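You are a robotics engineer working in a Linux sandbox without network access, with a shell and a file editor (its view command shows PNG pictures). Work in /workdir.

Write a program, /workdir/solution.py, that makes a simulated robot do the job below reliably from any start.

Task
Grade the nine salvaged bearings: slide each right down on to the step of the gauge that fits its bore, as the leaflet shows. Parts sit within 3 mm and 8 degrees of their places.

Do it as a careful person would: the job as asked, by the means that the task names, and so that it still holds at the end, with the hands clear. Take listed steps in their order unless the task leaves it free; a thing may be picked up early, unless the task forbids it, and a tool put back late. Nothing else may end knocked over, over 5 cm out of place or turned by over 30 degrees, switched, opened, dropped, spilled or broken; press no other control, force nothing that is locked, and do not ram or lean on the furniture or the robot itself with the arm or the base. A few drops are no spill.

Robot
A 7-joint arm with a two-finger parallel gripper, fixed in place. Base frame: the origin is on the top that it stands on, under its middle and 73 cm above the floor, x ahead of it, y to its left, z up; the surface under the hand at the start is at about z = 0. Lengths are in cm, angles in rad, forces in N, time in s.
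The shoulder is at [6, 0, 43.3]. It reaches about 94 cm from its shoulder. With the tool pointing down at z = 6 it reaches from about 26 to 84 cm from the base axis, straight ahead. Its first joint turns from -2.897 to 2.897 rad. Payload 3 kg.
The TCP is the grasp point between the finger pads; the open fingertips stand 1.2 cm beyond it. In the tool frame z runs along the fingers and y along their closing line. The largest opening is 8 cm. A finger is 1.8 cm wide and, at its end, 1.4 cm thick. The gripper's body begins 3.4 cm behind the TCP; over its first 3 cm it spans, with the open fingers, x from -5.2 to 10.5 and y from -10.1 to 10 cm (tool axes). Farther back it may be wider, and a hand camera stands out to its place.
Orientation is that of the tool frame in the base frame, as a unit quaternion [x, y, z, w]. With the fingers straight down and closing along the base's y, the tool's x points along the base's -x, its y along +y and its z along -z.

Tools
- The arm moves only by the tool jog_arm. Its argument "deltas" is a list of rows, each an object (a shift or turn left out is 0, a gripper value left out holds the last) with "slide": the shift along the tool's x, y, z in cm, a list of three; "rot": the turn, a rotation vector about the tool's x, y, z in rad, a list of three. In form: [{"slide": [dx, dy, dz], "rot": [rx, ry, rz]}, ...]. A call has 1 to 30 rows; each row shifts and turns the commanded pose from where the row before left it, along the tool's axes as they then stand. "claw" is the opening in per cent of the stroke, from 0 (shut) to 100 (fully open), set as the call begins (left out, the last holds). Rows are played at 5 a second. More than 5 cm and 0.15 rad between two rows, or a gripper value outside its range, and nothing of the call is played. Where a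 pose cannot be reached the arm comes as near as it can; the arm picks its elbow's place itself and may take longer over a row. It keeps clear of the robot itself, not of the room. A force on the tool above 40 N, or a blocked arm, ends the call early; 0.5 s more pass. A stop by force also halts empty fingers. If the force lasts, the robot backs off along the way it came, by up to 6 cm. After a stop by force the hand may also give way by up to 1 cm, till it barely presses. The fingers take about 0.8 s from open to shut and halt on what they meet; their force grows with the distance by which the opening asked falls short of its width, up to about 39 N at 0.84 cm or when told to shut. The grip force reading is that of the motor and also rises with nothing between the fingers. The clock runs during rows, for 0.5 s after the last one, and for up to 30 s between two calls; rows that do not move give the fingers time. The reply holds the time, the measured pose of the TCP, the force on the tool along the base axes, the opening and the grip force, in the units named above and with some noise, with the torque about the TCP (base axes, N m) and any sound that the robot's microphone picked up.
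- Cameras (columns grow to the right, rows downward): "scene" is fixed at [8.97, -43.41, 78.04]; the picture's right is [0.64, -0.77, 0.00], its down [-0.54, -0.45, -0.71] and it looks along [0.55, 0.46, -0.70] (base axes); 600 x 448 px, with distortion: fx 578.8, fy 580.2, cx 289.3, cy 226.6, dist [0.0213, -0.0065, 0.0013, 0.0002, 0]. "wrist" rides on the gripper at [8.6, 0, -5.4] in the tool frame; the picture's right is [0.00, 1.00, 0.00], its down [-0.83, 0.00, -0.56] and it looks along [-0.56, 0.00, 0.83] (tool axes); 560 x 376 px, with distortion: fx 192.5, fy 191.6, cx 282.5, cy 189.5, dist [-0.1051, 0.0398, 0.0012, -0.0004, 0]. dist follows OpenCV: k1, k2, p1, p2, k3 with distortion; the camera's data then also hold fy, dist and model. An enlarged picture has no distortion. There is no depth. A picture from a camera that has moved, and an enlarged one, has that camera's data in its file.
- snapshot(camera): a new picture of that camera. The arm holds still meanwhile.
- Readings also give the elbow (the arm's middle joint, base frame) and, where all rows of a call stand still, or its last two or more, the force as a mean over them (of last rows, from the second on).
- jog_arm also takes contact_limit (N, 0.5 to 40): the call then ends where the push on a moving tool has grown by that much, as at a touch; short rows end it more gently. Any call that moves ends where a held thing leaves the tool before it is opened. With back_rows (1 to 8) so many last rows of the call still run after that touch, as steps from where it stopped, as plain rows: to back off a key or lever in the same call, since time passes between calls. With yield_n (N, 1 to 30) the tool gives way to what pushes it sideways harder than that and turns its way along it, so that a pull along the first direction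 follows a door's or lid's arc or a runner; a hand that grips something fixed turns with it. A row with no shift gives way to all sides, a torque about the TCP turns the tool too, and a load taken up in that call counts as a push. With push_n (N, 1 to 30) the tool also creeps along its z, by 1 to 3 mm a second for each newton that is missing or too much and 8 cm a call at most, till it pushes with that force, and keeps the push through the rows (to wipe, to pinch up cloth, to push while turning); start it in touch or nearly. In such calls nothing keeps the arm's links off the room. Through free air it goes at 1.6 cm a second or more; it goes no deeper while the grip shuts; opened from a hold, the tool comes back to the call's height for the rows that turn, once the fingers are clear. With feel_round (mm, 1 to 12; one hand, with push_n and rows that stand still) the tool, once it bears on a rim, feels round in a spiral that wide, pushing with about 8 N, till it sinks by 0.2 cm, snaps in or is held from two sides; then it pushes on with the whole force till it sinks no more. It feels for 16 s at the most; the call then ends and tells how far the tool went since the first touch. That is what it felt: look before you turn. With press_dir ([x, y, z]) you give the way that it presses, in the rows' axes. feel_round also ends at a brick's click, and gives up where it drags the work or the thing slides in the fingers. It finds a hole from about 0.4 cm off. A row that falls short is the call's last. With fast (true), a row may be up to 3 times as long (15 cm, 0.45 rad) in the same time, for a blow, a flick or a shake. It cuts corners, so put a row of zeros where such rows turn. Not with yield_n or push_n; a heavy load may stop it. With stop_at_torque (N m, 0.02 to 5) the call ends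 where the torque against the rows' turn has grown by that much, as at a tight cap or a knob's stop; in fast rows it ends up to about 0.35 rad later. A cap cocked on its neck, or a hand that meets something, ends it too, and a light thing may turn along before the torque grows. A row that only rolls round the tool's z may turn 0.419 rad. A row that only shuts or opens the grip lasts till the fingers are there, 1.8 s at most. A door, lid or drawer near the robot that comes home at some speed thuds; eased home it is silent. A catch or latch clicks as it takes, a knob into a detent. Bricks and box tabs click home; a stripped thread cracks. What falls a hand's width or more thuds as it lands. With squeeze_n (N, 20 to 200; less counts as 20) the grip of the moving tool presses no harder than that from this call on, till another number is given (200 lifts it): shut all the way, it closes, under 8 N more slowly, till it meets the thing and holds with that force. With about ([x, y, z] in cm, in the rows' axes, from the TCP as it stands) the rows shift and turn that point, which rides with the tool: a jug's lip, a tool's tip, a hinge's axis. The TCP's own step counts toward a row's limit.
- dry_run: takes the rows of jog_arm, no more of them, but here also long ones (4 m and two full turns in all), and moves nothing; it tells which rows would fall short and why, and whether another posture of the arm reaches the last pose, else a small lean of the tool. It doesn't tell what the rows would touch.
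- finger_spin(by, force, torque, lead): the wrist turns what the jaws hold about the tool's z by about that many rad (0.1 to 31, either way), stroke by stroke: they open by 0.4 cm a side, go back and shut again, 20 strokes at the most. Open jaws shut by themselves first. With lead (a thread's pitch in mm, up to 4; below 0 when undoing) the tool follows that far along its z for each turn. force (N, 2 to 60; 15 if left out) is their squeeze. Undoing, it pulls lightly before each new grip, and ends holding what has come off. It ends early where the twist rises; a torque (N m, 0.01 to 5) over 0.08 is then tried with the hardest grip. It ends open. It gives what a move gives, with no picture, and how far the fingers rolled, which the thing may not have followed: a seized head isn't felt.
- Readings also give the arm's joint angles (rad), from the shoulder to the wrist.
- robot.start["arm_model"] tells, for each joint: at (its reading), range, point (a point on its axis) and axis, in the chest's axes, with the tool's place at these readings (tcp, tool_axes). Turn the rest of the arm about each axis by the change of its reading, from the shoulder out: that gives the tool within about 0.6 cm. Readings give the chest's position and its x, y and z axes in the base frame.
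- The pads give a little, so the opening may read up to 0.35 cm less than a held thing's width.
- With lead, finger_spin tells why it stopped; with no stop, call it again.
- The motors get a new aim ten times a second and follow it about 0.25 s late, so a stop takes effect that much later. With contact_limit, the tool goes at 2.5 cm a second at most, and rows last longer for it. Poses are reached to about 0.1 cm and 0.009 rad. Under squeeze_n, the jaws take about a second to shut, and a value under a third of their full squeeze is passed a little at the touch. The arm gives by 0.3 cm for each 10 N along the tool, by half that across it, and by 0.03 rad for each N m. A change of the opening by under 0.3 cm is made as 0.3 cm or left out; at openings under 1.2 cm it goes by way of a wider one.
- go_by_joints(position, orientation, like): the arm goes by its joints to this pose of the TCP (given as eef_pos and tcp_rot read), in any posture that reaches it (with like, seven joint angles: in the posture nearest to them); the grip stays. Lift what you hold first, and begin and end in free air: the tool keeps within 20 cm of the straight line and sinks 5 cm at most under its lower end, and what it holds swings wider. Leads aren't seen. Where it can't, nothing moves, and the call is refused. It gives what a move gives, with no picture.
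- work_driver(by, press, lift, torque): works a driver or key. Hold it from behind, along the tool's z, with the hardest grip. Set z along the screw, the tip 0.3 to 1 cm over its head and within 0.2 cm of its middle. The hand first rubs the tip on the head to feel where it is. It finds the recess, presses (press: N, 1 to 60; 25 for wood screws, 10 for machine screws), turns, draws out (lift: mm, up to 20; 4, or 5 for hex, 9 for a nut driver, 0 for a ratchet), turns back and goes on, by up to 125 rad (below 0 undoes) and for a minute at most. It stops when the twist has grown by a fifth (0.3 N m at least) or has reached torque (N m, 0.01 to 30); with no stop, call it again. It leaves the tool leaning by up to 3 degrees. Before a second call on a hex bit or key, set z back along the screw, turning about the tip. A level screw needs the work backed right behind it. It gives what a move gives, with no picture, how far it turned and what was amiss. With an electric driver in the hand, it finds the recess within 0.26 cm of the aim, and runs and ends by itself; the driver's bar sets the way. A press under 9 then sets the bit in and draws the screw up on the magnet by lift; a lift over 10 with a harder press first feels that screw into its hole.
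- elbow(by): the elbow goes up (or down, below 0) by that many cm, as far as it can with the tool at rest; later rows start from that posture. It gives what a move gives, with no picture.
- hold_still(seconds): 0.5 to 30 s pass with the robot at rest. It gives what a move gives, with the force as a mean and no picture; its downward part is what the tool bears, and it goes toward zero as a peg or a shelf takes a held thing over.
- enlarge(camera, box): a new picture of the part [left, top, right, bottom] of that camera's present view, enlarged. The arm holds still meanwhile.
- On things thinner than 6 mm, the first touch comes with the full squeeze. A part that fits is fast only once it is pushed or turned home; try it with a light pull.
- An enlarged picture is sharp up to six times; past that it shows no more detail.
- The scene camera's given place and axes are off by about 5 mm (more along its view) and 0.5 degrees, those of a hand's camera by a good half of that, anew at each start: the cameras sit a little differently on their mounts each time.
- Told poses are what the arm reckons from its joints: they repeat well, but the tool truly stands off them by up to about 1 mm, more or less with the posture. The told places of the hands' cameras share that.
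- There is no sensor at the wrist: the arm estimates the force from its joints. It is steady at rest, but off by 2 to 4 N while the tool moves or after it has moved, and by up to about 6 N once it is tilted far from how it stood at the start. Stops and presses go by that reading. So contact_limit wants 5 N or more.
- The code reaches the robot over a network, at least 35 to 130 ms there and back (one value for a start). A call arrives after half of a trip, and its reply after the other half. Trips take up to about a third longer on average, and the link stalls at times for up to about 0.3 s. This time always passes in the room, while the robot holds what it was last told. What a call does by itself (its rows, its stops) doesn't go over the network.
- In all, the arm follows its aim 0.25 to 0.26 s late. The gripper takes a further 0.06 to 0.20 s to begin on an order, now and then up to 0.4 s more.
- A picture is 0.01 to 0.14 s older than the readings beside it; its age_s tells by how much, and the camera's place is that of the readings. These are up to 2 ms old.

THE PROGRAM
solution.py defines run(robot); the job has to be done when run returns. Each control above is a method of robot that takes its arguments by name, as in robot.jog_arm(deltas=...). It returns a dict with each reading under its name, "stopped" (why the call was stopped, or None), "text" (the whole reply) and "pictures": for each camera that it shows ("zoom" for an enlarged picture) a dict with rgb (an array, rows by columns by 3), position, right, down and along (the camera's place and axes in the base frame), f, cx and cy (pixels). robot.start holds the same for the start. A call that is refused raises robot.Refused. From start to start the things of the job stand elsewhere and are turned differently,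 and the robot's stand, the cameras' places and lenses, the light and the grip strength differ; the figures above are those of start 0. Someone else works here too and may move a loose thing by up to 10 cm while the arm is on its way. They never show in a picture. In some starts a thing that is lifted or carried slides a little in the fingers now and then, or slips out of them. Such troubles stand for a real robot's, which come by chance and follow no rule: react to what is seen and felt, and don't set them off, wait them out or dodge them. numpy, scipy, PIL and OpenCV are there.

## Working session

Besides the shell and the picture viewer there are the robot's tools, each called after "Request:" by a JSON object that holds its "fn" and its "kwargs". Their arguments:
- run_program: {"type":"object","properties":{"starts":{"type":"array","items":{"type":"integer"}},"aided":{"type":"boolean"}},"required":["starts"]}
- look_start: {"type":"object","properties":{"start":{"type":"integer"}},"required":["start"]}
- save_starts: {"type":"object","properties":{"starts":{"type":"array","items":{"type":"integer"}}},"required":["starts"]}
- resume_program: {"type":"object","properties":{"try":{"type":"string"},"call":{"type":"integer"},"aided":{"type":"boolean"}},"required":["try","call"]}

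Start 0 reads:
time_s: 0.0
eef_pos: [50.45, 11.25, 33.85]
tcp_rot: [0.0, 1.0, 0.0, 0.0]
force: [0.0, 0.0, 0.0]
ft_torque: [0.0, 0.0, 0.0]
width: 8.0
grasp_force: 0.0
joint angles: [0.194, -0.134, 0.054, 2.485, 0.01, 0.789, 0.241]
elbow: [9.8, 1.21, 75.72]
chest position: [-0.0, -0.02, 43.29]
chest axes: [[1.0, -0.0004, 0.0], [0.0004, 1.0, 0.0], [0.0, 0.0, 1.0]]
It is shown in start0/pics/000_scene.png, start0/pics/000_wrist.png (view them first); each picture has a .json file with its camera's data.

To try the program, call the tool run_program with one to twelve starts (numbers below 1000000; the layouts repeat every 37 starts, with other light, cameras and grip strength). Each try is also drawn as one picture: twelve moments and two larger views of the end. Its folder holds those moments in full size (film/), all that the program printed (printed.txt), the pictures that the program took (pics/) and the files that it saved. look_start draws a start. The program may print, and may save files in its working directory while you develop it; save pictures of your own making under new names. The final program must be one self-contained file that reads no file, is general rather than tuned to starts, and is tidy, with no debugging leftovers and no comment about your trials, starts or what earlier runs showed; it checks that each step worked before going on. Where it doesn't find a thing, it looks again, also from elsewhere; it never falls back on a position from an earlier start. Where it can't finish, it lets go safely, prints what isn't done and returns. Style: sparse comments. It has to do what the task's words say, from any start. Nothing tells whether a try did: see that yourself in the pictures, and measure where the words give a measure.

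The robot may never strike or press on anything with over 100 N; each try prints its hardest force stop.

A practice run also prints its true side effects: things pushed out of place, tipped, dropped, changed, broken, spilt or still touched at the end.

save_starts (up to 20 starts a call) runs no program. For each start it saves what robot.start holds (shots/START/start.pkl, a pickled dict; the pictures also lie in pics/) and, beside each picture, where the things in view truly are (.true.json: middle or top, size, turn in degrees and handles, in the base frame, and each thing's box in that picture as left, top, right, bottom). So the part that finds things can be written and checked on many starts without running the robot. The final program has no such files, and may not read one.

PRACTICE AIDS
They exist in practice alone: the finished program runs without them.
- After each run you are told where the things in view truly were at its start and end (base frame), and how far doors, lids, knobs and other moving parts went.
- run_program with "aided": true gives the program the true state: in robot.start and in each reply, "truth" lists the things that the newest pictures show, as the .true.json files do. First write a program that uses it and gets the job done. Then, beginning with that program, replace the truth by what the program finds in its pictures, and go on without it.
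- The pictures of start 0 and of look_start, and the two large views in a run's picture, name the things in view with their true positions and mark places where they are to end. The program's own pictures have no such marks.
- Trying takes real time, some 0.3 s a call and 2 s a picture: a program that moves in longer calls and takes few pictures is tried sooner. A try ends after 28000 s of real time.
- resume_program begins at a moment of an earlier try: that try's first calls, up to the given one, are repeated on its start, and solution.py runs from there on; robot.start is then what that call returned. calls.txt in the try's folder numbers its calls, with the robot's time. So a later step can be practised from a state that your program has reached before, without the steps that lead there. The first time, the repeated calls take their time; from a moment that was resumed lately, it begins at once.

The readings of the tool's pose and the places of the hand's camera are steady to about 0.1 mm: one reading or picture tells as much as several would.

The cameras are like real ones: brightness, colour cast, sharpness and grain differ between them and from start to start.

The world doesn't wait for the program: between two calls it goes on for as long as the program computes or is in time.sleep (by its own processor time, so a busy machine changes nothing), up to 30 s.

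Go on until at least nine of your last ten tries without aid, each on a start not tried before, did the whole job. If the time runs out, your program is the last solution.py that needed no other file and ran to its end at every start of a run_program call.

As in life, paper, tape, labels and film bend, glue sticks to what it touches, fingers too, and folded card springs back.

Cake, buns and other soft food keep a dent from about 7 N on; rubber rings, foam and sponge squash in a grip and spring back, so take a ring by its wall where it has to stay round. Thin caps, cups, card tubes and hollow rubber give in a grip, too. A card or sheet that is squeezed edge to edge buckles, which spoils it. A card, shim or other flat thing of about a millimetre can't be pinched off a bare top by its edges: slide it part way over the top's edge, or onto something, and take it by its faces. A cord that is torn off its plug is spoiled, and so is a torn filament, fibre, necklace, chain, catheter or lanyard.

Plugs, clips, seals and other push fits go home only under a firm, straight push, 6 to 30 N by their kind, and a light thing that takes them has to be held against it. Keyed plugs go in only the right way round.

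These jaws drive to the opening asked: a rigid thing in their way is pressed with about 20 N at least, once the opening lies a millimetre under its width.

```bash
cd /workdir; ls -laR . | head -50; cat start0/pics/*.json; nproc; python3 -c "import cv2, scipy, numpy; print(cv2.__version__, scipy.__version__, numpy.__version__)"
```

```text
.:
total 16
drwxr-xr-x  4 agent agent 4096 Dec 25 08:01 .
drwxr-xr-x 22 root  root  4096 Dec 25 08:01 ..
drwxr-xr-x  2 agent agent 4096 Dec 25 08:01 pics
drwxr-xr-x  3 agent agent 4096 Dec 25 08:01 start0

./pics:
total 8
drwxr-xr-x 2 agent agent 4096 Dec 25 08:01 .
drwxr-xr-x 4 agent agent 4096 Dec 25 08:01 ..

./start0:
total 12
drwxr-xr-x 3 agent agent 4096 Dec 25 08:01 .
drwxr-xr-x 4 agent agent 4096 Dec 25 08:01 ..
drwxr-xr-x 2 agent agent 4096 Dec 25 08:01 pics

./start0/pics:
total 724
drwxr-xr-x 2 agent agent   4096 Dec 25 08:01 .
drwxr-xr-x 3 agent agent   4096 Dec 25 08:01 ..
-rw-r--r-- 1 agent agent    271 Jan  1  1970 000_scene.json
-rw-r--r-- 1 agent agent 427208 Jan  1  1970 000_scene.png
-rw-r--r-- 1 agent agent    270 Jan  1  1970 000_wrist.json
-rw-r--r-- 1 agent agent 293454 Jan  1  1970 000_wrist.png
{"position": [8.97, -43.41, 78.04], "right": [0.6369, -0.771, 0.0], "down": [-0.5392, -0.4454, -0.7147], "along": [0.551, 0.4552, -0.6994], "f": 578.8, "cx": 289.3, "cy": 226.6, "fy": 580.2, "dist": [0.0213, -0.0065, 0.0013, 0.0002, 0], "model": "radial", "age_s": 0.056}{"position": [41.82, 11.18, 39.24], "right": [0.0005, 1.0, 0.0011], "down": [0.8269, -0.0011, 0.5624], "along": [0.5624, 0.0007, -0.8269], "f": 192.5, "cx": 282.5, "cy": 189.5, "fy": 191.6, "dist": [-0.1051, 0.0398, 0.0012, -0.0004, 0], "model": "radial", "age_s": 0.02}2
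4.12.0 1.16.1 2.3.5
```

View /workdir/start0/pics/000_scene.png

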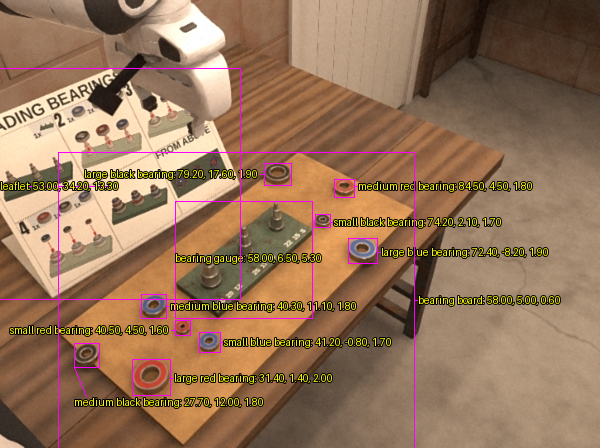

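View /workdir/start0/pics/000_wrist.png

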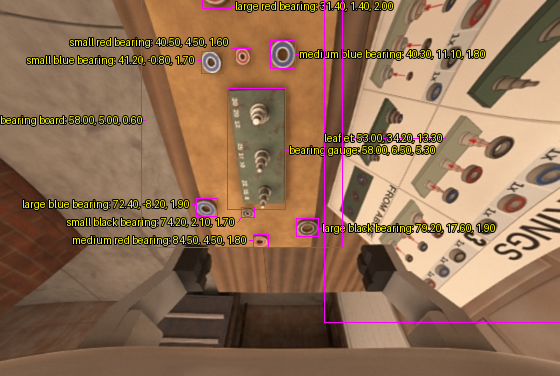

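Request:
{"fn": "save_starts", "kwargs": {"starts": [0,1,2,3,4,5,6,7,8,9,10,11,12,13,14,15,16,17,18,19]}}

```text
shots/0: start.pkl, pics/000_scene.true.json, pics/000_wrist.true.json
shots/1: start.pkl, pics/000_scene.true.json, pics/000_wrist.true.json
shots/2: start.pkl, pics/000_scene.true.json, pics/000_wrist.true.json
shots/3: start.pkl, pics/000_scene.true.json, pics/000_wrist.true.json
shots/4: start.pkl, pics/000_scene.true.json, pics/000_wrist.true.json
shots/5: start.pkl, pics/000_scene.true.json, pics/000_wrist.true.json
shots/6: start.pkl, pics/000_scene.true.json, pics/000_wrist.true.json
shots/7: start.pkl, pics/000_scene.true.json, pics/000_wrist.true.json
shots/8: start.pkl, pics/000_scene.true.json, pics/000_wrist.true.json
shots/9: start.pkl, pics/000_scene.true.json, pics/000_wrist.true.json
shots/10: start.pkl, pics/000_scene.true.json, pics/000_wrist.true.json
shots/11: start.pkl, pics/000_scene.true.json, pics/000_wrist.true.json
shots/12: start.pkl, pics/000_scene.true.json, pics/000_wrist.true.json
shots/13: start.pkl, pics/000_scene.true.json, pics/000_wrist.true.json
shots/14: start.pkl, pics/000_scene.true.json, pics/000_wrist.true.json
shots/15: start.pkl, pics/000_scene.true.json, pics/000_wrist.true.json
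shots/16: start.pkl, pics/000_scene.true.json, pics/000_wrist.true.json
shots/17: start.pkl, pics/000_scene.true.json, pics/000_wrist.true.json
shots/18: start.pkl, pics/000_scene.true.json, pics/000_wrist.true.json
shots/19: start.pkl, pics/000_scene.true.json, pics/000_wrist.true.json
```

```bash
cd /workdir; ls -R shots | head -30; cat shots/0/pics/*scene*.true.json; python3 -c "
import pickle
d=pickle.load(open('shots/0/start.pkl','rb'))
for k,v in d.items():
    if k!='pictures': print(k,':',v)
for k,v in d['pictures'].items():
    print(k,{a:(b if a!='rgb' else b.shape) for a,b in v.items()})
"
```

```text
shots:
0
1
10
11
12
13
14
15
16
17
18
19
2
3
4
5
6
7
8
9

shots/0:
pics
start.pkl

shots/0/pics:
000_scene.json
000_scene.png
000_scene.true.json
{"time_s": 0.0, "things": [{"name": "large black bearing", "centre": [79.2, 17.6, 1.9], "size": [5.5, 5.5, 1.3], "yaw": 161.0, "tilt": 0, "foot_top_z": [1.2, 2.5], "box": [264, 163, 291, 185]}, {"name": "medium red bearing", "centre": [84.5, 4.5, 1.8], "size": [4.2, 4.2, 1.2], "yaw": 0.0, "tilt": 0, "foot_top_z": [1.2, 2.4], "box": [334, 179, 354, 197]}, {"name": "small blue bearing", "centre": [41.2, -0.8, 1.7], "size": [3.2, 3.2, 1.0], "yaw": 36.0, "tilt": 0, "foot_top_z": [1.2, 2.2], "box": [199, 332, 220, 352]}, {"name": "large red bearing", "centre": [31.4, 1.4, 2.0], "size": [5.2, 5.2, 1.5], "yaw": -26.0, "tilt": 0, "foot_top_z": [1.2, 2.7], "box": [132, 359, 170, 395]}, {"name": "medium blue bearing", "centre": [40.3, 11.1, 1.8], "size": [4.0, 4.0, 1.2], "yaw": 164.0, "tilt": 0, "foot_top_z": [1.2, 2.4], "box": [141, 294, 166, 318]}, {"name": "small black bearing", "centre": [74.2, 2.1, 1.7], "size": [3.0, 3.0, 0.9], "yaw": 151.0, "tilt": 0, "foot_top_z": [1.2, 2.1], "box": [315, 214, 330, 227]}, {"name": "large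 blue bearing", "centre": [72.4, -8.2, 1.9], "size": [5.0, 5.0, 1.4], "yaw": 20.0, "tilt": 0, "foot_top_z": [1.2, 2.6], "box": [348, 238, 377, 263]}, {"name": "medium black bearing", "centre": [27.7, 12.0, 1.8], "size": [3.5, 3.5, 1.1], "yaw": 75.0, "tilt": 0, "foot_top_z": [1.2, 2.3], "box": [74, 343, 99, 367]}, {"name": "small red bearing", "centre": [40.5, 4.5, 1.6], "size": [2.4, 2.4, 0.8], "yaw": 0.0, "tilt": 0, "foot_top_z": [1.2, 2.0], "box": [175, 320, 190, 335]}, {"name": "bearing gauge", "centre": [58.0, 6.5, 5.3], "size": [25.0, 10.0, 8.1], "yaw": 0.0, "tilt": 0, "foot_top_z": [1.2, 9.3], "box": [175, 201, 312, 318]}, {"name": "leaflet", "centre": [53.0, 34.2, 13.3], "size": [42.0, 19.3, 26.5], "yaw": -6.0, "tilt": 0, "foot_top_z": [0.0, 26.5], "box": [-22, 68, 240, 299]}, {"name": "bearing board", "centre": [58.0, 5.0, 0.6], "size": [61.0, 29.0, 1.2], "yaw": 0.0, "tilt": 0, "foot_top_z": [0.0, 1.2], "box": [58, 152, 414, 448]}]}stopped : None
text : time_s: 0.0
eef_pos: [50.45, 11.25, 33.85]
tcp_rot: [0.0, 1.0, 0.0, 0.0]
force: [0.0, 0.0, 0.0]
ft_torque: [0.0, 0.0, 0.0]
width: 8.0
grasp_force: 0.0
joint angles: [0.194, -0.134, 0.054, 2.485, 0.01, 0.789, 0.241]
elbow: [9.8, 1.21, 75.72]
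chest position: [-0.0, -0.02, 43.29]
chest axes: [[1.0, -0.0004, 0.0], [0.0004, 1.0, 0.0], [0.0, 0.0, 1.0]]
time_s : 0.0
eef_pos : [50.45, 11.25, 33.85]
tcp_rot : [0.0, 1.0, 0.0, 0.0]
force : [0.0, 0.0, 0.0]
ft_torque : [0.0, 0.0, 0.0]
width : 8.0
grasp_force : 0.0
joint angles : [0.194, -0.134, 0.054, 2.485, 0.01, 0.789, 0.241]
elbow : [9.8, 1.21, 75.72]
chest position : [-0.0, -0.02, 43.29]
chest axes : [[1.0, -0.0004, 0.0], [0.0004, 1.0, 0.0], [0.0, 0.0, 1.0]]
arm_model : {'at': [0.19408, -0.13456, 0.05463, 2.4857, 0.0103, 0.78941, 0.24068], 'range': [[-2.86234, 2.86234], [-1.72788, 1.72788], [-2.86234, 2.86234], [0.10472, 3.03687], [-2.86234, 2.86234], [-0.57596, 3.12414], [-3.64774, 2.07694]], 'point': [[6.0, 0.0, 0.0], [6.0, 0.0, 0.0], [1.84, -0.82, 31.32], [9.76, 1.2, 32.42], [41.88, 9.17, 11.27], [41.88, 9.17, 11.27], [50.43, 11.28, 0.57]], 'axis': [[0.0, 0.0, 1.0], [-0.1928, 0.9812, 0.0], [-0.1317, -0.0259, 0.991], [-0.2456, 0.9693, -0.0073], [0.69, 0.1695, -0.7036], [-0.2386, 0.9711, -0.0001], [0.0008, 0.0001, -1.0]], 'slides': [False, False, False, False, False, False, False], 'tcp': [50.44, 11.28, -9.43], 'tool_axes': [[-1.0, -0.0003, -0.0008], [-0.0003, 1.0, 0.0001], [0.0008, 0.0001, -1.0]]}
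scene {'position': array([  8.97, -43.41,  78.04]), 'right': array([ 0.6369, -0.771 ,  0.    ]), 'down': array([-0.5392, -0.4454, -0.7147]), 'along': array([ 0.551 ,  0.4552, -0.6994]), 'f': 578.8, 'cx': 289.3, 'cy': 226.6, 'fy': 580.2, 'dist': array([ 0.0213, -0.0065,  0.0013,  0.0002,  0.    ]), 'model': 'radial', 'age_s': 0.056, 'rgb': (448, 600, 3)}
wrist {'position': array([41.82, 11.18, 39.24]), 'right': array([5.0e-04, 1.0e+00, 1.1e-03]), 'down': array([ 0.8269, -0.0011,  0.5624]), 'along': array([ 5.624e-01,  7.000e-04, -8.269e-01]), 'f': 192.5, 'cx': 282.5, 'cy': 189.5, 'fy': 191.6, 'dist': array([-0.1051,  0.0398,  0.0012, -0.0004,  0.    ]), 'model': 'radial', 'age_s': 0.02, 'rgb': (376, 560, 3)}
```

```bash
cd /workdir; python3 -c "
import json,glob
for s in range(20):
    d=json.load(open(f'shots/{s}/pics/000_scene.true.json'))
    import pickle
    p=pickle.load(open(f'shots/{s}/start.pkl','rb'))
    print(s,p['eef_pos'],p['tcp_rot'],p['pictures']['scene']['position'], p['pictures']['wrist']['f'])
    for t in sorted(d['things'],key=lambda t:t['name']):
        if s<4 or 'gauge' in t['name'] or 'board' in t['name'] or 'leaf' in t['name']: print('   ',t['name'],t['centre'],t['size'],t['yaw'],t['foot_top_z'])
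"
python3 -c "
import cv2,numpy as np
ims=[cv2.imread(f'/workdir/shots/{s}/pics/000_scene.png') for s in range(1,10)]
cv2.imwrite('/tmp/m.png',np.vstack([np.hstack(ims[i*3:i*3+3]) for i in range(3)]))
"
```

```text
0 [50.45, 11.25, 33.85] [0.0, 1.0, 0.0, 0.0] [  8.97 -43.41  78.04] 192.5
    bearing board [58.0, 5.0, 0.6] [61.0, 29.0, 1.2] 0.0 [0.0, 1.2]
    bearing gauge [58.0, 6.5, 5.3] [25.0, 10.0, 8.1] 0.0 [1.2, 9.3]
    large black bearing [79.2, 17.6, 1.9] [5.5, 5.5, 1.3] 161.0 [1.2, 2.5]
    large blue bearing [72.4, -8.2, 1.9] [5.0, 5.0, 1.4] 20.0 [1.2, 2.6]
    large red bearing [31.4, 1.4, 2.0] [5.2, 5.2, 1.5] -26.0 [1.2, 2.7]
    leaflet [53.0, 34.2, 13.3] [42.0, 19.3, 26.5] -6.0 [0.0, 26.5]
    medium black bearing [27.7, 12.0, 1.8] [3.5, 3.5, 1.1] 75.0 [1.2, 2.3]
    medium blue bearing [40.3, 11.1, 1.8] [4.0, 4.0, 1.2] 164.0 [1.2, 2.4]
    medium red bearing [84.5, 4.5, 1.8] [4.2, 4.2, 1.2] 0.0 [1.2, 2.4]
    small black bearing [74.2, 2.1, 1.7] [3.0, 3.0, 0.9] 151.0 [1.2, 2.1]
    small blue bearing [41.2, -0.8, 1.7] [3.2, 3.2, 1.0] 36.0 [1.2, 2.2]
    small red bearing [40.5, 4.5, 1.6] [2.4, 2.4, 0.8] 0.0 [1.2, 2.0]
1 [45.53, -15.22, 36.42] [0.001, 1.0, 0.0, 0.0] [112.93 -39.39  72.41] 192.5
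    bearing board [58.0, 5.0, 0.6] [61.0, 29.0, 1.2] 0.0 [0.0, 1.2]
    bearing gauge [58.0, 6.5, 5.3] [25.0, 10.0, 8.1] 0.0 [1.2, 9.3]
    large black bearing [78.9, 17.3, 1.9] [5.5, 5.5, 1.3] -77.0 [1.2, 2.5]
    large blue bearing [75.3, -5.1, 1.9] [5.0, 5.0, 1.4] 36.0 [1.2, 2.6]
    large red bearing [28.3, -1.3, 2.0] [5.2, 5.2, 1.5] -158.0 [1.2, 2.7]
    medium black bearing [29.6, 19.9, 1.6] [3.5, 3.5, 1.1] -169.0 [-0.3, 3.4]
    medium blue bearing [39.6, 10.1, 1.8] [4.0, 4.0, 1.2] -23.0 [1.2, 2.4]
    medium red bearing [84.4, -2.8, 1.8] [4.2, 4.2, 1.2] 21.0 [1.2, 2.4]
    small black bearing [76.7, 6.3, 1.7] [3.0, 3.0, 0.9] 149.0 [1.2, 2.1]
    small blue bearing [36.1, -10.3, 1.3] [3.2, 3.2, 1.0] -169.0 [-0.2, 2.7]
    small red bearing [38.8, 1.3, 1.6] [2.4, 2.4, 0.8] -155.0 [1.2, 2.0]
2 [35.82, 32.7, 35.32] [0.0, 1.0, 0.0, 0.0] [116.85 -39.78  67.12] 192.5
    large black bearing [82.0, 18.0, 1.9] [5.5, 5.5, 1.3] 0.0 [1.2, 2.5]
    large blue bearing [78.3, -5.2, 1.7] [5.0, 5.0, 1.4] -138.0 [-0.4, 3.7]
    large red bearing [30.0, 16.1, 1.4] [5.2, 5.2, 1.5] 76.0 [-0.1, 2.9]
    leaflet [69.7, 38.2, 13.3] [42.0, 19.3, 26.5] -5.0 [0.0, 26.5]
    medium black bearing [30.7, 24.0, 0.6] [3.5, 3.5, 1.1] -143.0 [0.0, 1.1]
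    medium blue bearing [41.5, 19.9, 1.8] [4.0, 4.0, 1.2] 17.0 [1.2, 2.4]
    medium red bearing [86.7, 7.3, 1.8] [4.2, 4.2, 1.2] -108.0 [1.2, 2.4]
    small black bearing [81.0, 9.0, 1.7] [3.0, 3.0, 0.9] 0.0 [1.2, 2.1]
    small blue bearing [41.6, -2.8, 1.7] [3.2, 3.2, 1.0] -88.0 [1.2, 2.2]
    small red bearing [38.1, 5.2, 1.6] [2.4, 2.4, 0.8] 36.0 [1.2, 2.0]
3 [13.28, 37.5, 32.84] [-0.001, 1.0, -0.001, 0.0] [75.75 69.8  86.74] 192.5
    bearing board [33.9, 41.0, 0.6] [61.0, 29.0, 1.2] 45.0 [0.0, 1.2]
    bearing gauge [32.9, 42.1, 5.3] [25.0, 10.0, 8.1] 45.0 [1.2, 9.3]
    large black bearing [43.3, 63.0, 1.9] [5.5, 5.5, 1.3] -87.0 [1.2, 2.5]
    large blue bearing [57.1, 44.9, 1.9] [5.0, 5.0, 1.4] 112.0 [1.2, 2.6]
    large red bearing [15.6, 22.6, 2.0] [5.2, 5.2, 1.5] 45.0 [1.2, 2.7]
    leaflet [12.6, 62.5, 13.3] [42.0, 19.3, 26.5] 55.0 [0.0, 26.5]
    medium black bearing [6.8, 24.4, 1.5] [3.5, 3.5, 1.1] -19.0 [-0.5, 3.5]
    medium blue bearing [18.0, 33.9, 1.8] [4.0, 4.0, 1.2] 54.0 [1.2, 2.4]
    medium red bearing [54.4, 61.5, 1.8] [4.2, 4.2, 1.2] 174.0 [1.2, 2.4]
    small black bearing [47.6, 50.2, 1.7] [3.0, 3.0, 0.9] 137.0 [1.2, 2.1]
    small blue bearing [22.5, 20.8, 1.7] [3.2, 3.2, 1.0] -98.0 [1.2, 2.2]
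    small red bearing [21.9, 28.3, 1.6] [2.4, 2.4, 0.8] 45.0 [1.2, 2.0]
4 [50.35, 24.43, 31.28] [0.001, 1.0, 0.0, 0.0] [  0.99 -50.23  77.25] 192.5
    bearing board [53.0, 0.0, 0.6] [61.0, 29.0, 1.2] 0.0 [0.0, 1.2]
    bearing gauge [53.0, 1.5, 5.3] [25.0, 10.0, 8.1] 0.0 [1.2, 9.3]
    leaflet [62.3, 30.3, 13.3] [42.0, 19.3, 26.5] 1.0 [0.0, 26.5]
5 [40.52, 35.85, 36.02] [0.0, 1.0, 0.0, -0.001] [  5.32 -48.97  66.73] 192.5
    leaflet [65.5, 35.2, 13.3] [42.0, 19.3, 26.5] 7.0 [0.0, 26.5]
6 [40.22, -28.66, 28.65] [0.001, 1.0, 0.0, 0.0] [  67.35 -108.02   62.46] 192.5
    bearing board [48.1, -33.9, 0.6] [61.0, 29.0, 1.2] -45.0 [0.0, 1.2]
    bearing gauge [49.1, -32.9, 5.3] [25.0, 10.0, 8.1] -45.0 [1.2, 9.3]
    leaflet [73.5, -18.9, 13.3] [42.0, 19.3, 26.5] -42.0 [0.0, 26.5]
7 [6.39, 50.87, 28.67] [0.0, 1.0, -0.001, 0.0] [136.07  70.5   81.63] 192.5
    bearing board [37.5, 44.5, 0.6] [61.0, 29.0, 1.2] 45.0 [0.0, 1.2]
    bearing gauge [36.4, 45.6, 5.3] [25.0, 10.0, 8.1] 45.0 [1.2, 9.3]
    leaflet [15.9, 65.7, 13.3] [42.0, 19.3, 26.5] 48.0 [0.0, 26.5]
8 [43.54, 35.14, 33.87] [0.0, 1.0, 0.001, 0.0] [109.72 -29.97  77.16] 192.5
    leaflet [53.6, 30.6, 13.3] [42.0, 19.3, 26.5] 2.0 [0.0, 26.5]
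9 [0.79, -44.71, 26.34] [0.0, 1.0, 0.0, 0.0] [ 40.09 -91.09  88.66] 192.5
    bearing board [30.4, -37.5, 0.6] [61.0, 29.0, 1.2] -45.0 [0.0, 1.2]
    bearing gauge [31.5, -36.4, 5.3] [25.0, 10.0, 8.1] -45.0 [1.2, 9.3]
10 [47.96, 10.88, 31.27] [0.001, 1.0, 0.0, -0.001] [ 20.22 -54.78  81.36] 192.5
    bearing board [58.0, 5.0, 0.6] [61.0, 29.0, 1.2] 0.0 [0.0, 1.2]
    bearing gauge [58.0, 6.5, 5.3] [25.0, 10.0, 8.1] 0.0 [1.2, 9.3]
    leaflet [60.5, 36.8, 13.3] [42.0, 19.3, 26.5] 14.0 [0.0, 26.5]
11 [43.35, -21.77, 29.62] [0.0, 1.0, 0.0, 0.0] [ 34.24 -95.24  79.32] 192.5
    bearing board [44.5, -30.4, 0.6] [61.0, 29.0, 1.2] -45.0 [0.0, 1.2]
    bearing gauge [45.6, -29.3, 5.3] [25.0, 10.0, 8.1] -45.0 [1.2, 9.3]
    leaflet [66.8, -9.0, 13.3] [42.0, 19.3, 26.5] -57.0 [0.0, 26.5]
12 [42.58, -27.74, 34.98] [0.001, 1.0, 0.0, 0.0] [ 97.56 -28.58  86.84] 192.5
    bearing gauge [53.0, 1.5, 5.3] [25.0, 10.0, 8.1] 0.0 [1.2, 9.3]
13 [30.57, 31.7, 35.48] [0.0, 1.0, 0.0, 0.0] [105.26 -40.74  74.27] 192.5
    leaflet [58.3, 39.7, 13.3] [42.0, 19.3, 26.5] -9.0 [0.0, 26.5]
14 [47.06, 5.82, 32.94] [0.001, 1.0, 0.0, 0.0] [103.89  30.38  85.84] 192.5
    bearing board [51.6, 16.3, 0.6] [61.0, 29.0, 1.2] 45.0 [0.0, 1.2]
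    bearing gauge [50.6, 17.3, 5.3] [25.0, 10.0, 8.1] 45.0 [1.2, 9.3]
    leaflet [31.2, 38.6, 13.3] [42.0, 19.3, 26.5] 53.0 [0.0, 26.5]
15 [37.0, -29.82, 32.52] [0.0, 1.0, 0.0, 0.0] [ -7.29 -30.64  66.31] 192.5
16 [13.86, -47.68, 27.42] [0.0, 1.0, 0.0, 0.0] [  37.18 -102.97   65.44] 192.5
    bearing board [44.5, -30.4, 0.6] [61.0, 29.0, 1.2] -45.0 [0.0, 1.2]
    bearing gauge [45.6, -29.3, 5.3] [25.0, 10.0, 8.1] -45.0 [1.2, 9.3]
17 [-4.82, 44.61, 36.33] [0.001, 1.0, 0.0, -0.001] [ 55.94 -21.44  67.49] 192.5
    bearing gauge [23.5, 48.0, 5.3] [25.0, 10.0, 8.1] 90.0 [1.2, 9.3]
    leaflet [-3.0, 43.7, 13.3] [42.0, 19.3, 26.5] 96.0 [0.0, 26.5]
18 [43.7, -3.05, 35.15] [0.0, 1.0, 0.0, 0.0] [  47.07 -102.43   71.33] 192.5
    bearing gauge [42.1, -32.9, 5.3] [25.0, 10.0, 8.1] -45.0 [1.2, 9.3]
    leaflet [61.4, -14.0, 13.3] [42.0, 19.3, 26.5] -49.0 [0.0, 26.5]
19 [48.32, -4.85, 33.29] [0.001, 1.0, 0.0, 0.001] [123.35 -18.14  58.36] 192.5
    bearing board [53.0, 5.0, 0.6] [61.0, 29.0, 1.2] 0.0 [0.0, 1.2]
    bearing gauge [53.0, 6.5, 5.3] [25.0, 10.0, 8.1] 0.0 [1.2, 9.3]
```

View /tmp/m.png

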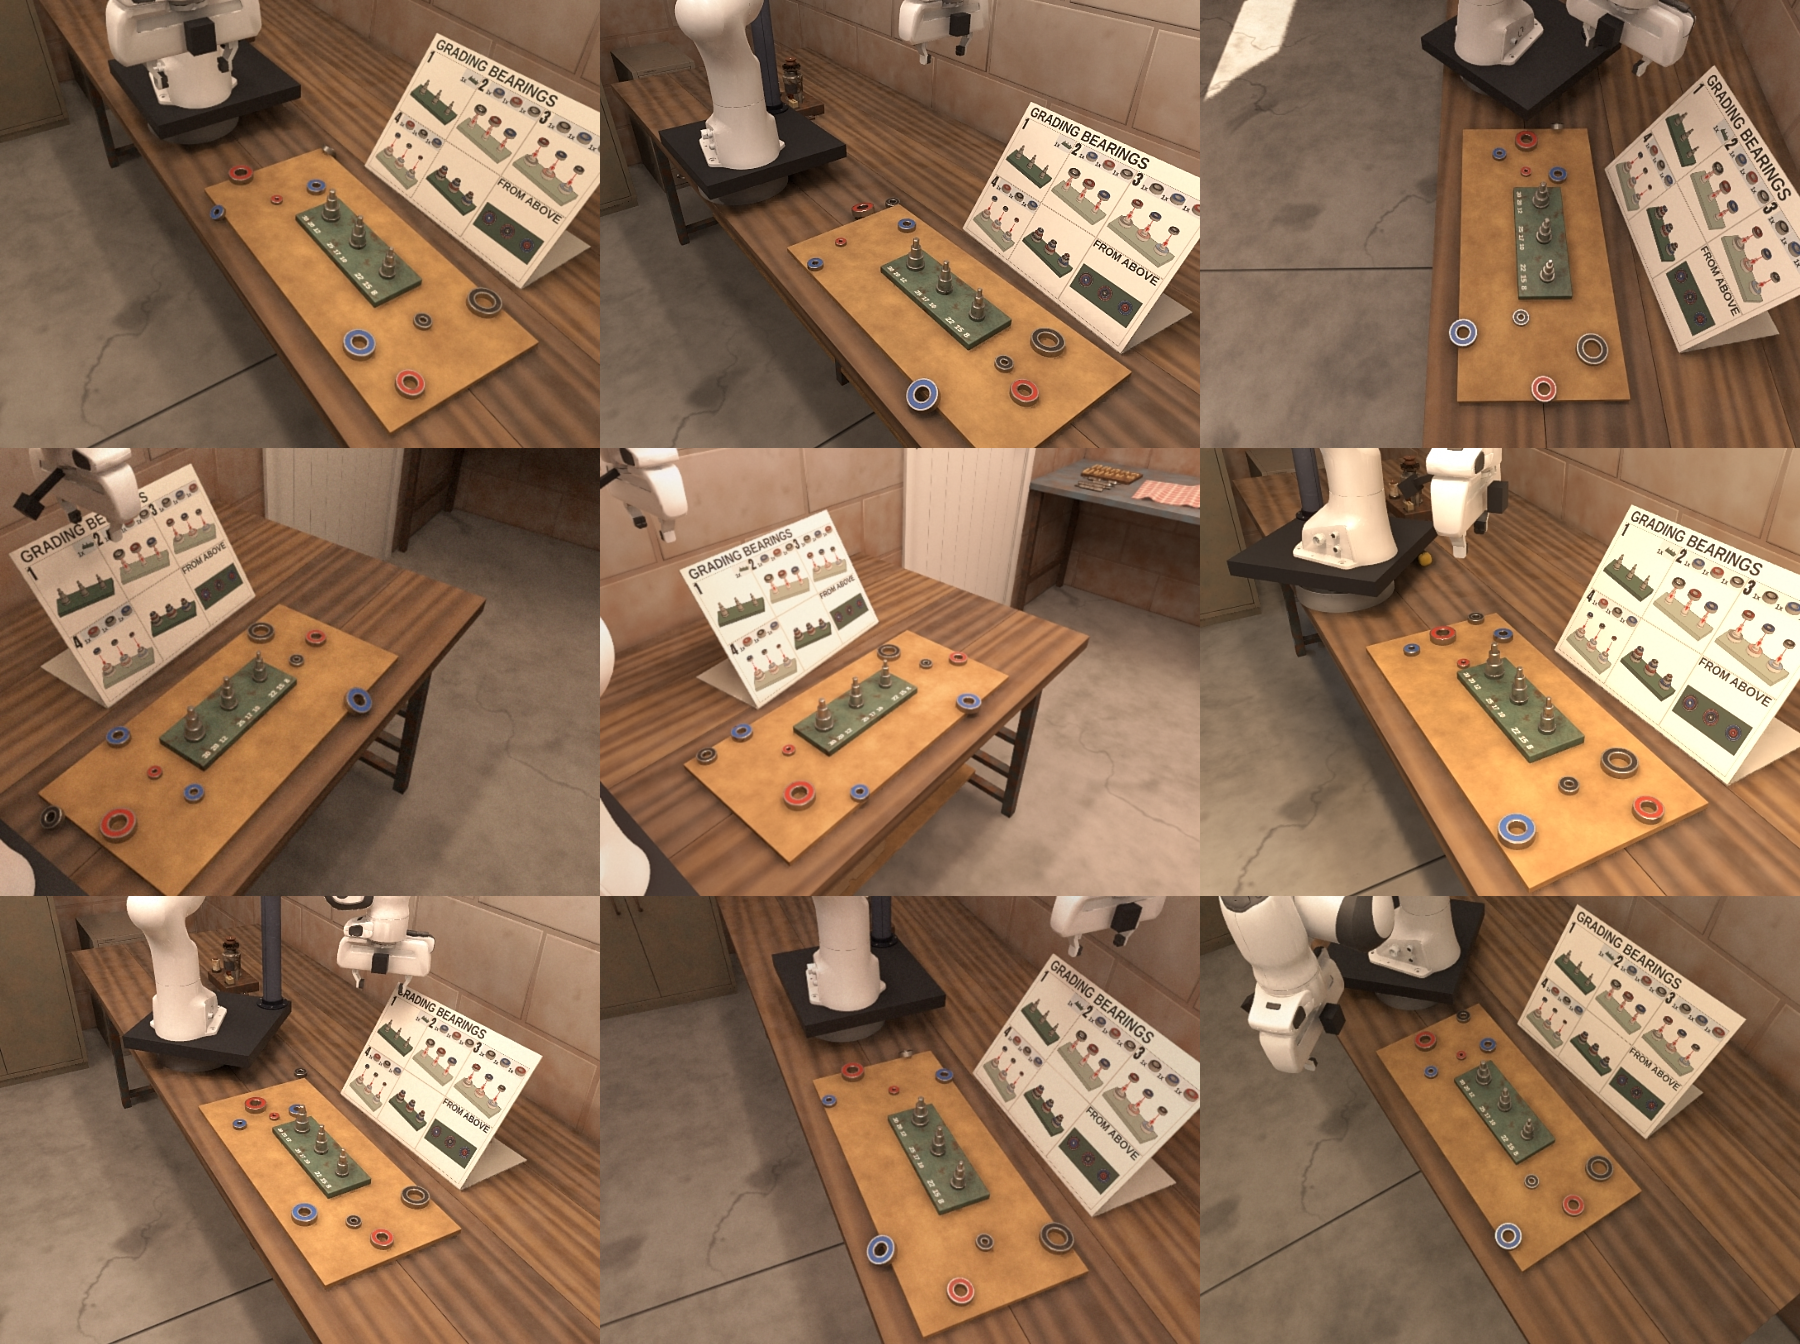

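Request:
{"fn": "save_starts", "kwargs": {"starts": [20,21,22,23,24,25,26,27,28,29,30,31,32,33,34,35,36]}}

```text
shots/20: start.pkl, pics/000_scene.true.json, pics/000_wrist.true.json
shots/21: start.pkl, pics/000_scene.true.json, pics/000_wrist.true.json
shots/22: start.pkl, pics/000_scene.true.json, pics/000_wrist.true.json
shots/23: start.pkl, pics/000_scene.true.json, pics/000_wrist.true.json
shots/24: start.pkl, pics/000_scene.true.json, pics/000_wrist.true.json
shots/25: start.pkl, pics/000_scene.true.json, pics/000_wrist.true.json
shots/26: start.pkl, pics/000_scene.true.json, pics/000_wrist.true.json
shots/27: start.pkl, pics/000_scene.true.json, pics/000_wrist.true.json
shots/28: start.pkl, pics/000_scene.true.json, pics/000_wrist.true.json
shots/29: start.pkl, pics/000_scene.true.json, pics/000_wrist.true.json
shots/30: start.pkl, pics/000_scene.true.json, pics/000_wrist.true.json
shots/31: start.pkl, pics/000_scene.true.json, pics/000_wrist.true.json
shots/32: start.pkl, pics/000_scene.true.json, pics/000_wrist.true.json
shots/33: start.pkl, pics/000_scene.true.json, pics/000_wrist.true.json
shots/34: start.pkl, pics/000_scene.true.json, pics/000_wrist.true.json
shots/35: start.pkl, pics/000_scene.true.json, pics/000_wrist.true.json
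shots/36: start.pkl, pics/000_scene.true.json, pics/000_wrist.true.json
```

```bash
cd /workdir; cat > solution.py <<'E'
import numpy as np, cv2
def run(robot):
    for i,b in enumerate([[360,20,600,300],[400,50,500,150],[460,70,560,170],[510,90,600,190],[370,110,460,200],[410,150,500,230],[465,170,565,270],[285,180,425,310]]):
        r=robot.enlarge(camera='scene',box=b)
        p=r['pictures']['zoom']
        print({k:(v if k!='rgb' else v.shape) for k,v in p.items()})
    print(r['text'])
    r=robot.enlarge(camera='wrist',box=[200,100,300,200])
    p=r['pictures']['zoom']
    print({k:(v if k!='rgb' else v.shape) for k,v in p.items()})
    print(r.keys())
E
```

```text
(no output)
```

Request:
{"fn": "run_program", "kwargs": {"starts": [1], "aided": true}}

```text
start 1: the program ran to its end; ended at 1 s after 9 calls; force stops 0; side effects: none; picture: runs/003_start1/film.png
truly, at the start (base frame, cm): large black bearing middle [78.9, 17.3, 1.9], turned -77.0 degrees; medium red bearing middle [84.4, -2.8, 1.8], turned 21.0 degrees; small blue bearing middle [36.1, -10.3, 1.3], turned -169.0 degrees; large red bearing middle [28.3, -1.3, 2.0], turned -158.0 degrees; medium blue bearing middle [39.6, 10.1, 1.8], turned -23.0 degrees; small black bearing middle [76.7, 6.3, 1.7], turned 149.0 degrees; large blue bearing middle [75.3, -5.1, 1.9], turned 36.0 degrees; medium black bearing middle [29.6, 19.9, 1.6], turned -169.0 degrees; small red bearing middle [38.8, 1.3, 1.6], turned -155.0 degrees; bearing gauge middle [58.0, 6.5, 5.3], turned 0.0 degrees; bearing board middle [58.0, 5.0, 0.6], turned 0.0 degrees
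truly, at the end (base frame, cm): large black bearing middle [78.9, 17.3, 1.9], turned -77.0 degrees; medium red bearing middle [84.4, -2.8, 1.8], turned 21.0 degrees; small blue bearing middle [36.1, -10.3, 1.3], turned -169.0 degrees; large red bearing middle [28.3, -1.3, 2.0], turned -158.0 degrees; medium blue bearing middle [39.6, 10.1, 1.8], turned -23.0 degrees; small black bearing middle [76.7, 6.3, 1.7], turned 149.0 degrees; large blue bearing middle [75.3, -5.1, 1.9], turned 36.0 degrees; medium black bearing middle [29.6, 19.9, 1.6], turned -169.0 degrees; small red bearing middle [38.8, 1.3, 1.6], turned -155.0 degrees; bearing gauge middle [58.0, 6.5, 5.3], turned 0.0 degrees; bearing board middle [58.0, 5.0, 0.6], turned 0.0 degrees
{'position': array([112.93, -39.39,  72.41]), 'right': array([0.5142, 0.8577, 0.    ]), 'down': array([ 0.5807, -0.3481, -0.7359]), 'along': array([-0.6312,  0.3784, -0.6771]), 'f': 882.5, 'cx': 103.9, 'cy': 329.6, 'age_s': 0.082, 'rgb': (447, 600, 3)}
{'position': array([112.93, -39.39,  72.41]), 'right': array([0.5142, 0.8577, 0.    ]), 'down': array([ 0.5807, -0.3481, -0.7359]), 'along': array([-0.6312,  0.3784, -0.6771]), 'f': 2470.3, 'cx': -418.7, 'cy': 789.0, 'age_s': 0.071, 'rgb': (447, 600, 3)}
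{'position': array([112.93, -39.39,  72.41]), 'right': array([0.5142, 0.8577, 0.    ]), 'down': array([ 0.5807, -0.3481, -0.7359]), 'along': array([-0.6312,  0.3784, -0.6771]), 'f': 2472.3, 'cx': -686.7, 'cy': 699.9, 'age_s': 0.095, 'rgb': (447, 600, 3)}
{'position': array([112.93, -39.39,  72.41]), 'right': array([0.5142, 0.8577, 0.    ]), 'down': array([ 0.5807, -0.3481, -0.7359]), 'along': array([-0.6312,  0.3784, -0.6771]), 'f': 2474.4, 'cx': -790.8, 'cy': 610.6, 'age_s': 0.084, 'rgb': (447, 600, 3)}
{'position': array([112.93, -39.39,  72.41]), 'right': array([0.5142, 0.8577, 0.    ]), 'down': array([ 0.5807, -0.3481, -0.7359]), 'along': array([-0.6312,  0.3784, -0.6771]), 'f': 2742.2, 'cx': -324.8, 'cy': 578.7, 'age_s': 0.098, 'rgb': (447, 600, 3)}
{'position': array([112.93, -39.39,  72.41]), 'right': array([0.5142, 0.8577, 0.    ]), 'down': array([ 0.5807, -0.3481, -0.7359]), 'along': array([-0.6312,  0.3784, -0.6771]), 'f': 3084.7, 'cx': -625.8, 'cy': 427.8, 'age_s': 0.101, 'rgb': (447, 600, 3)}
{'position': array([112.93, -39.39,  72.41]), 'right': array([0.5142, 0.8577, 0.    ]), 'down': array([ 0.5807, -0.3481, -0.7359]), 'along': array([-0.6312,  0.3784, -0.6771]), 'f': 2472.3, 'cx': -709.0, 'cy': 253.1, 'age_s': 0.09, 'rgb': (447, 600, 3)}
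{'position': array([112.93, -39.39,  72.41]), 'right': array([0.5142, 0.8577, 0.    ]), 'down': array([ 0.5807, -0.3481, -0.7359]), 'along': array([-0.6312,  0.3784, -0.6771]), 'f': 1897.8, 'cx': 73.8, 'cy': 160.2, 'age_s': 0.08, 'rgb': (447, 600, 3)}
3.45 times; it has an f, cx and cy of its own
{'position': array([ 36.86, -15.1 ,  41.82]), 'right': array([-0.e+00,  1.e+00, -4.e-04]), 'down': array([8.267e-01, 2.000e-04, 5.627e-01]), 'along': array([ 5.627e-01, -3.000e-04, -8.267e-01]), 'f': 692.4, 'cx': 401.9, 'cy': 336.7, 'age_s': 0.075, 'rgb': (375, 560, 3)}
dict_keys(['stopped', 'text', '3.60 times; it has an f, cx and cy of its own', 'truth', 'pictures'])
```

```bash
cd /workdir; ls -R runs/003_start1; python3 -c "
import cv2,numpy as np,glob
f=sorted(glob.glob('runs/003_start1/pics/*zoom*.png'))
ims=[cv2.imread(x) for x in f[:8]]
cv2.imwrite('/tmp/m.png',np.vstack([np.hstack(ims[i*3:i*3+3]) for i in range(2)]))
cv2.imwrite('/tmp/m2.png',np.hstack(ims[6:8]))
"
```

```text
runs/003_start1:
calls.txt
film
film.png
pics
printed.txt
solution.py

runs/003_start1/film:
00_0s.png
01_0s.png
02_0s.png
03_0s.png
04_0s.png
05_0s.png
06_1s.png
07_1s.png
08_1s.png
09_1s.png
10_1s.png
11_1s.png

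runs/003_start1/pics:
000_scene.json
000_scene.png
000_wrist.json
000_wrist.png
001_zoom.json
001_zoom.png
002_zoom.json
002_zoom.png
003_zoom.json
003_zoom.png
004_zoom.json
004_zoom.png
005_zoom.json
005_zoom.png
006_zoom.json
006_zoom.png
007_zoom.json
007_zoom.png
008_zoom.json
008_zoom.png
009_zoom.json
009_zoom.png
```

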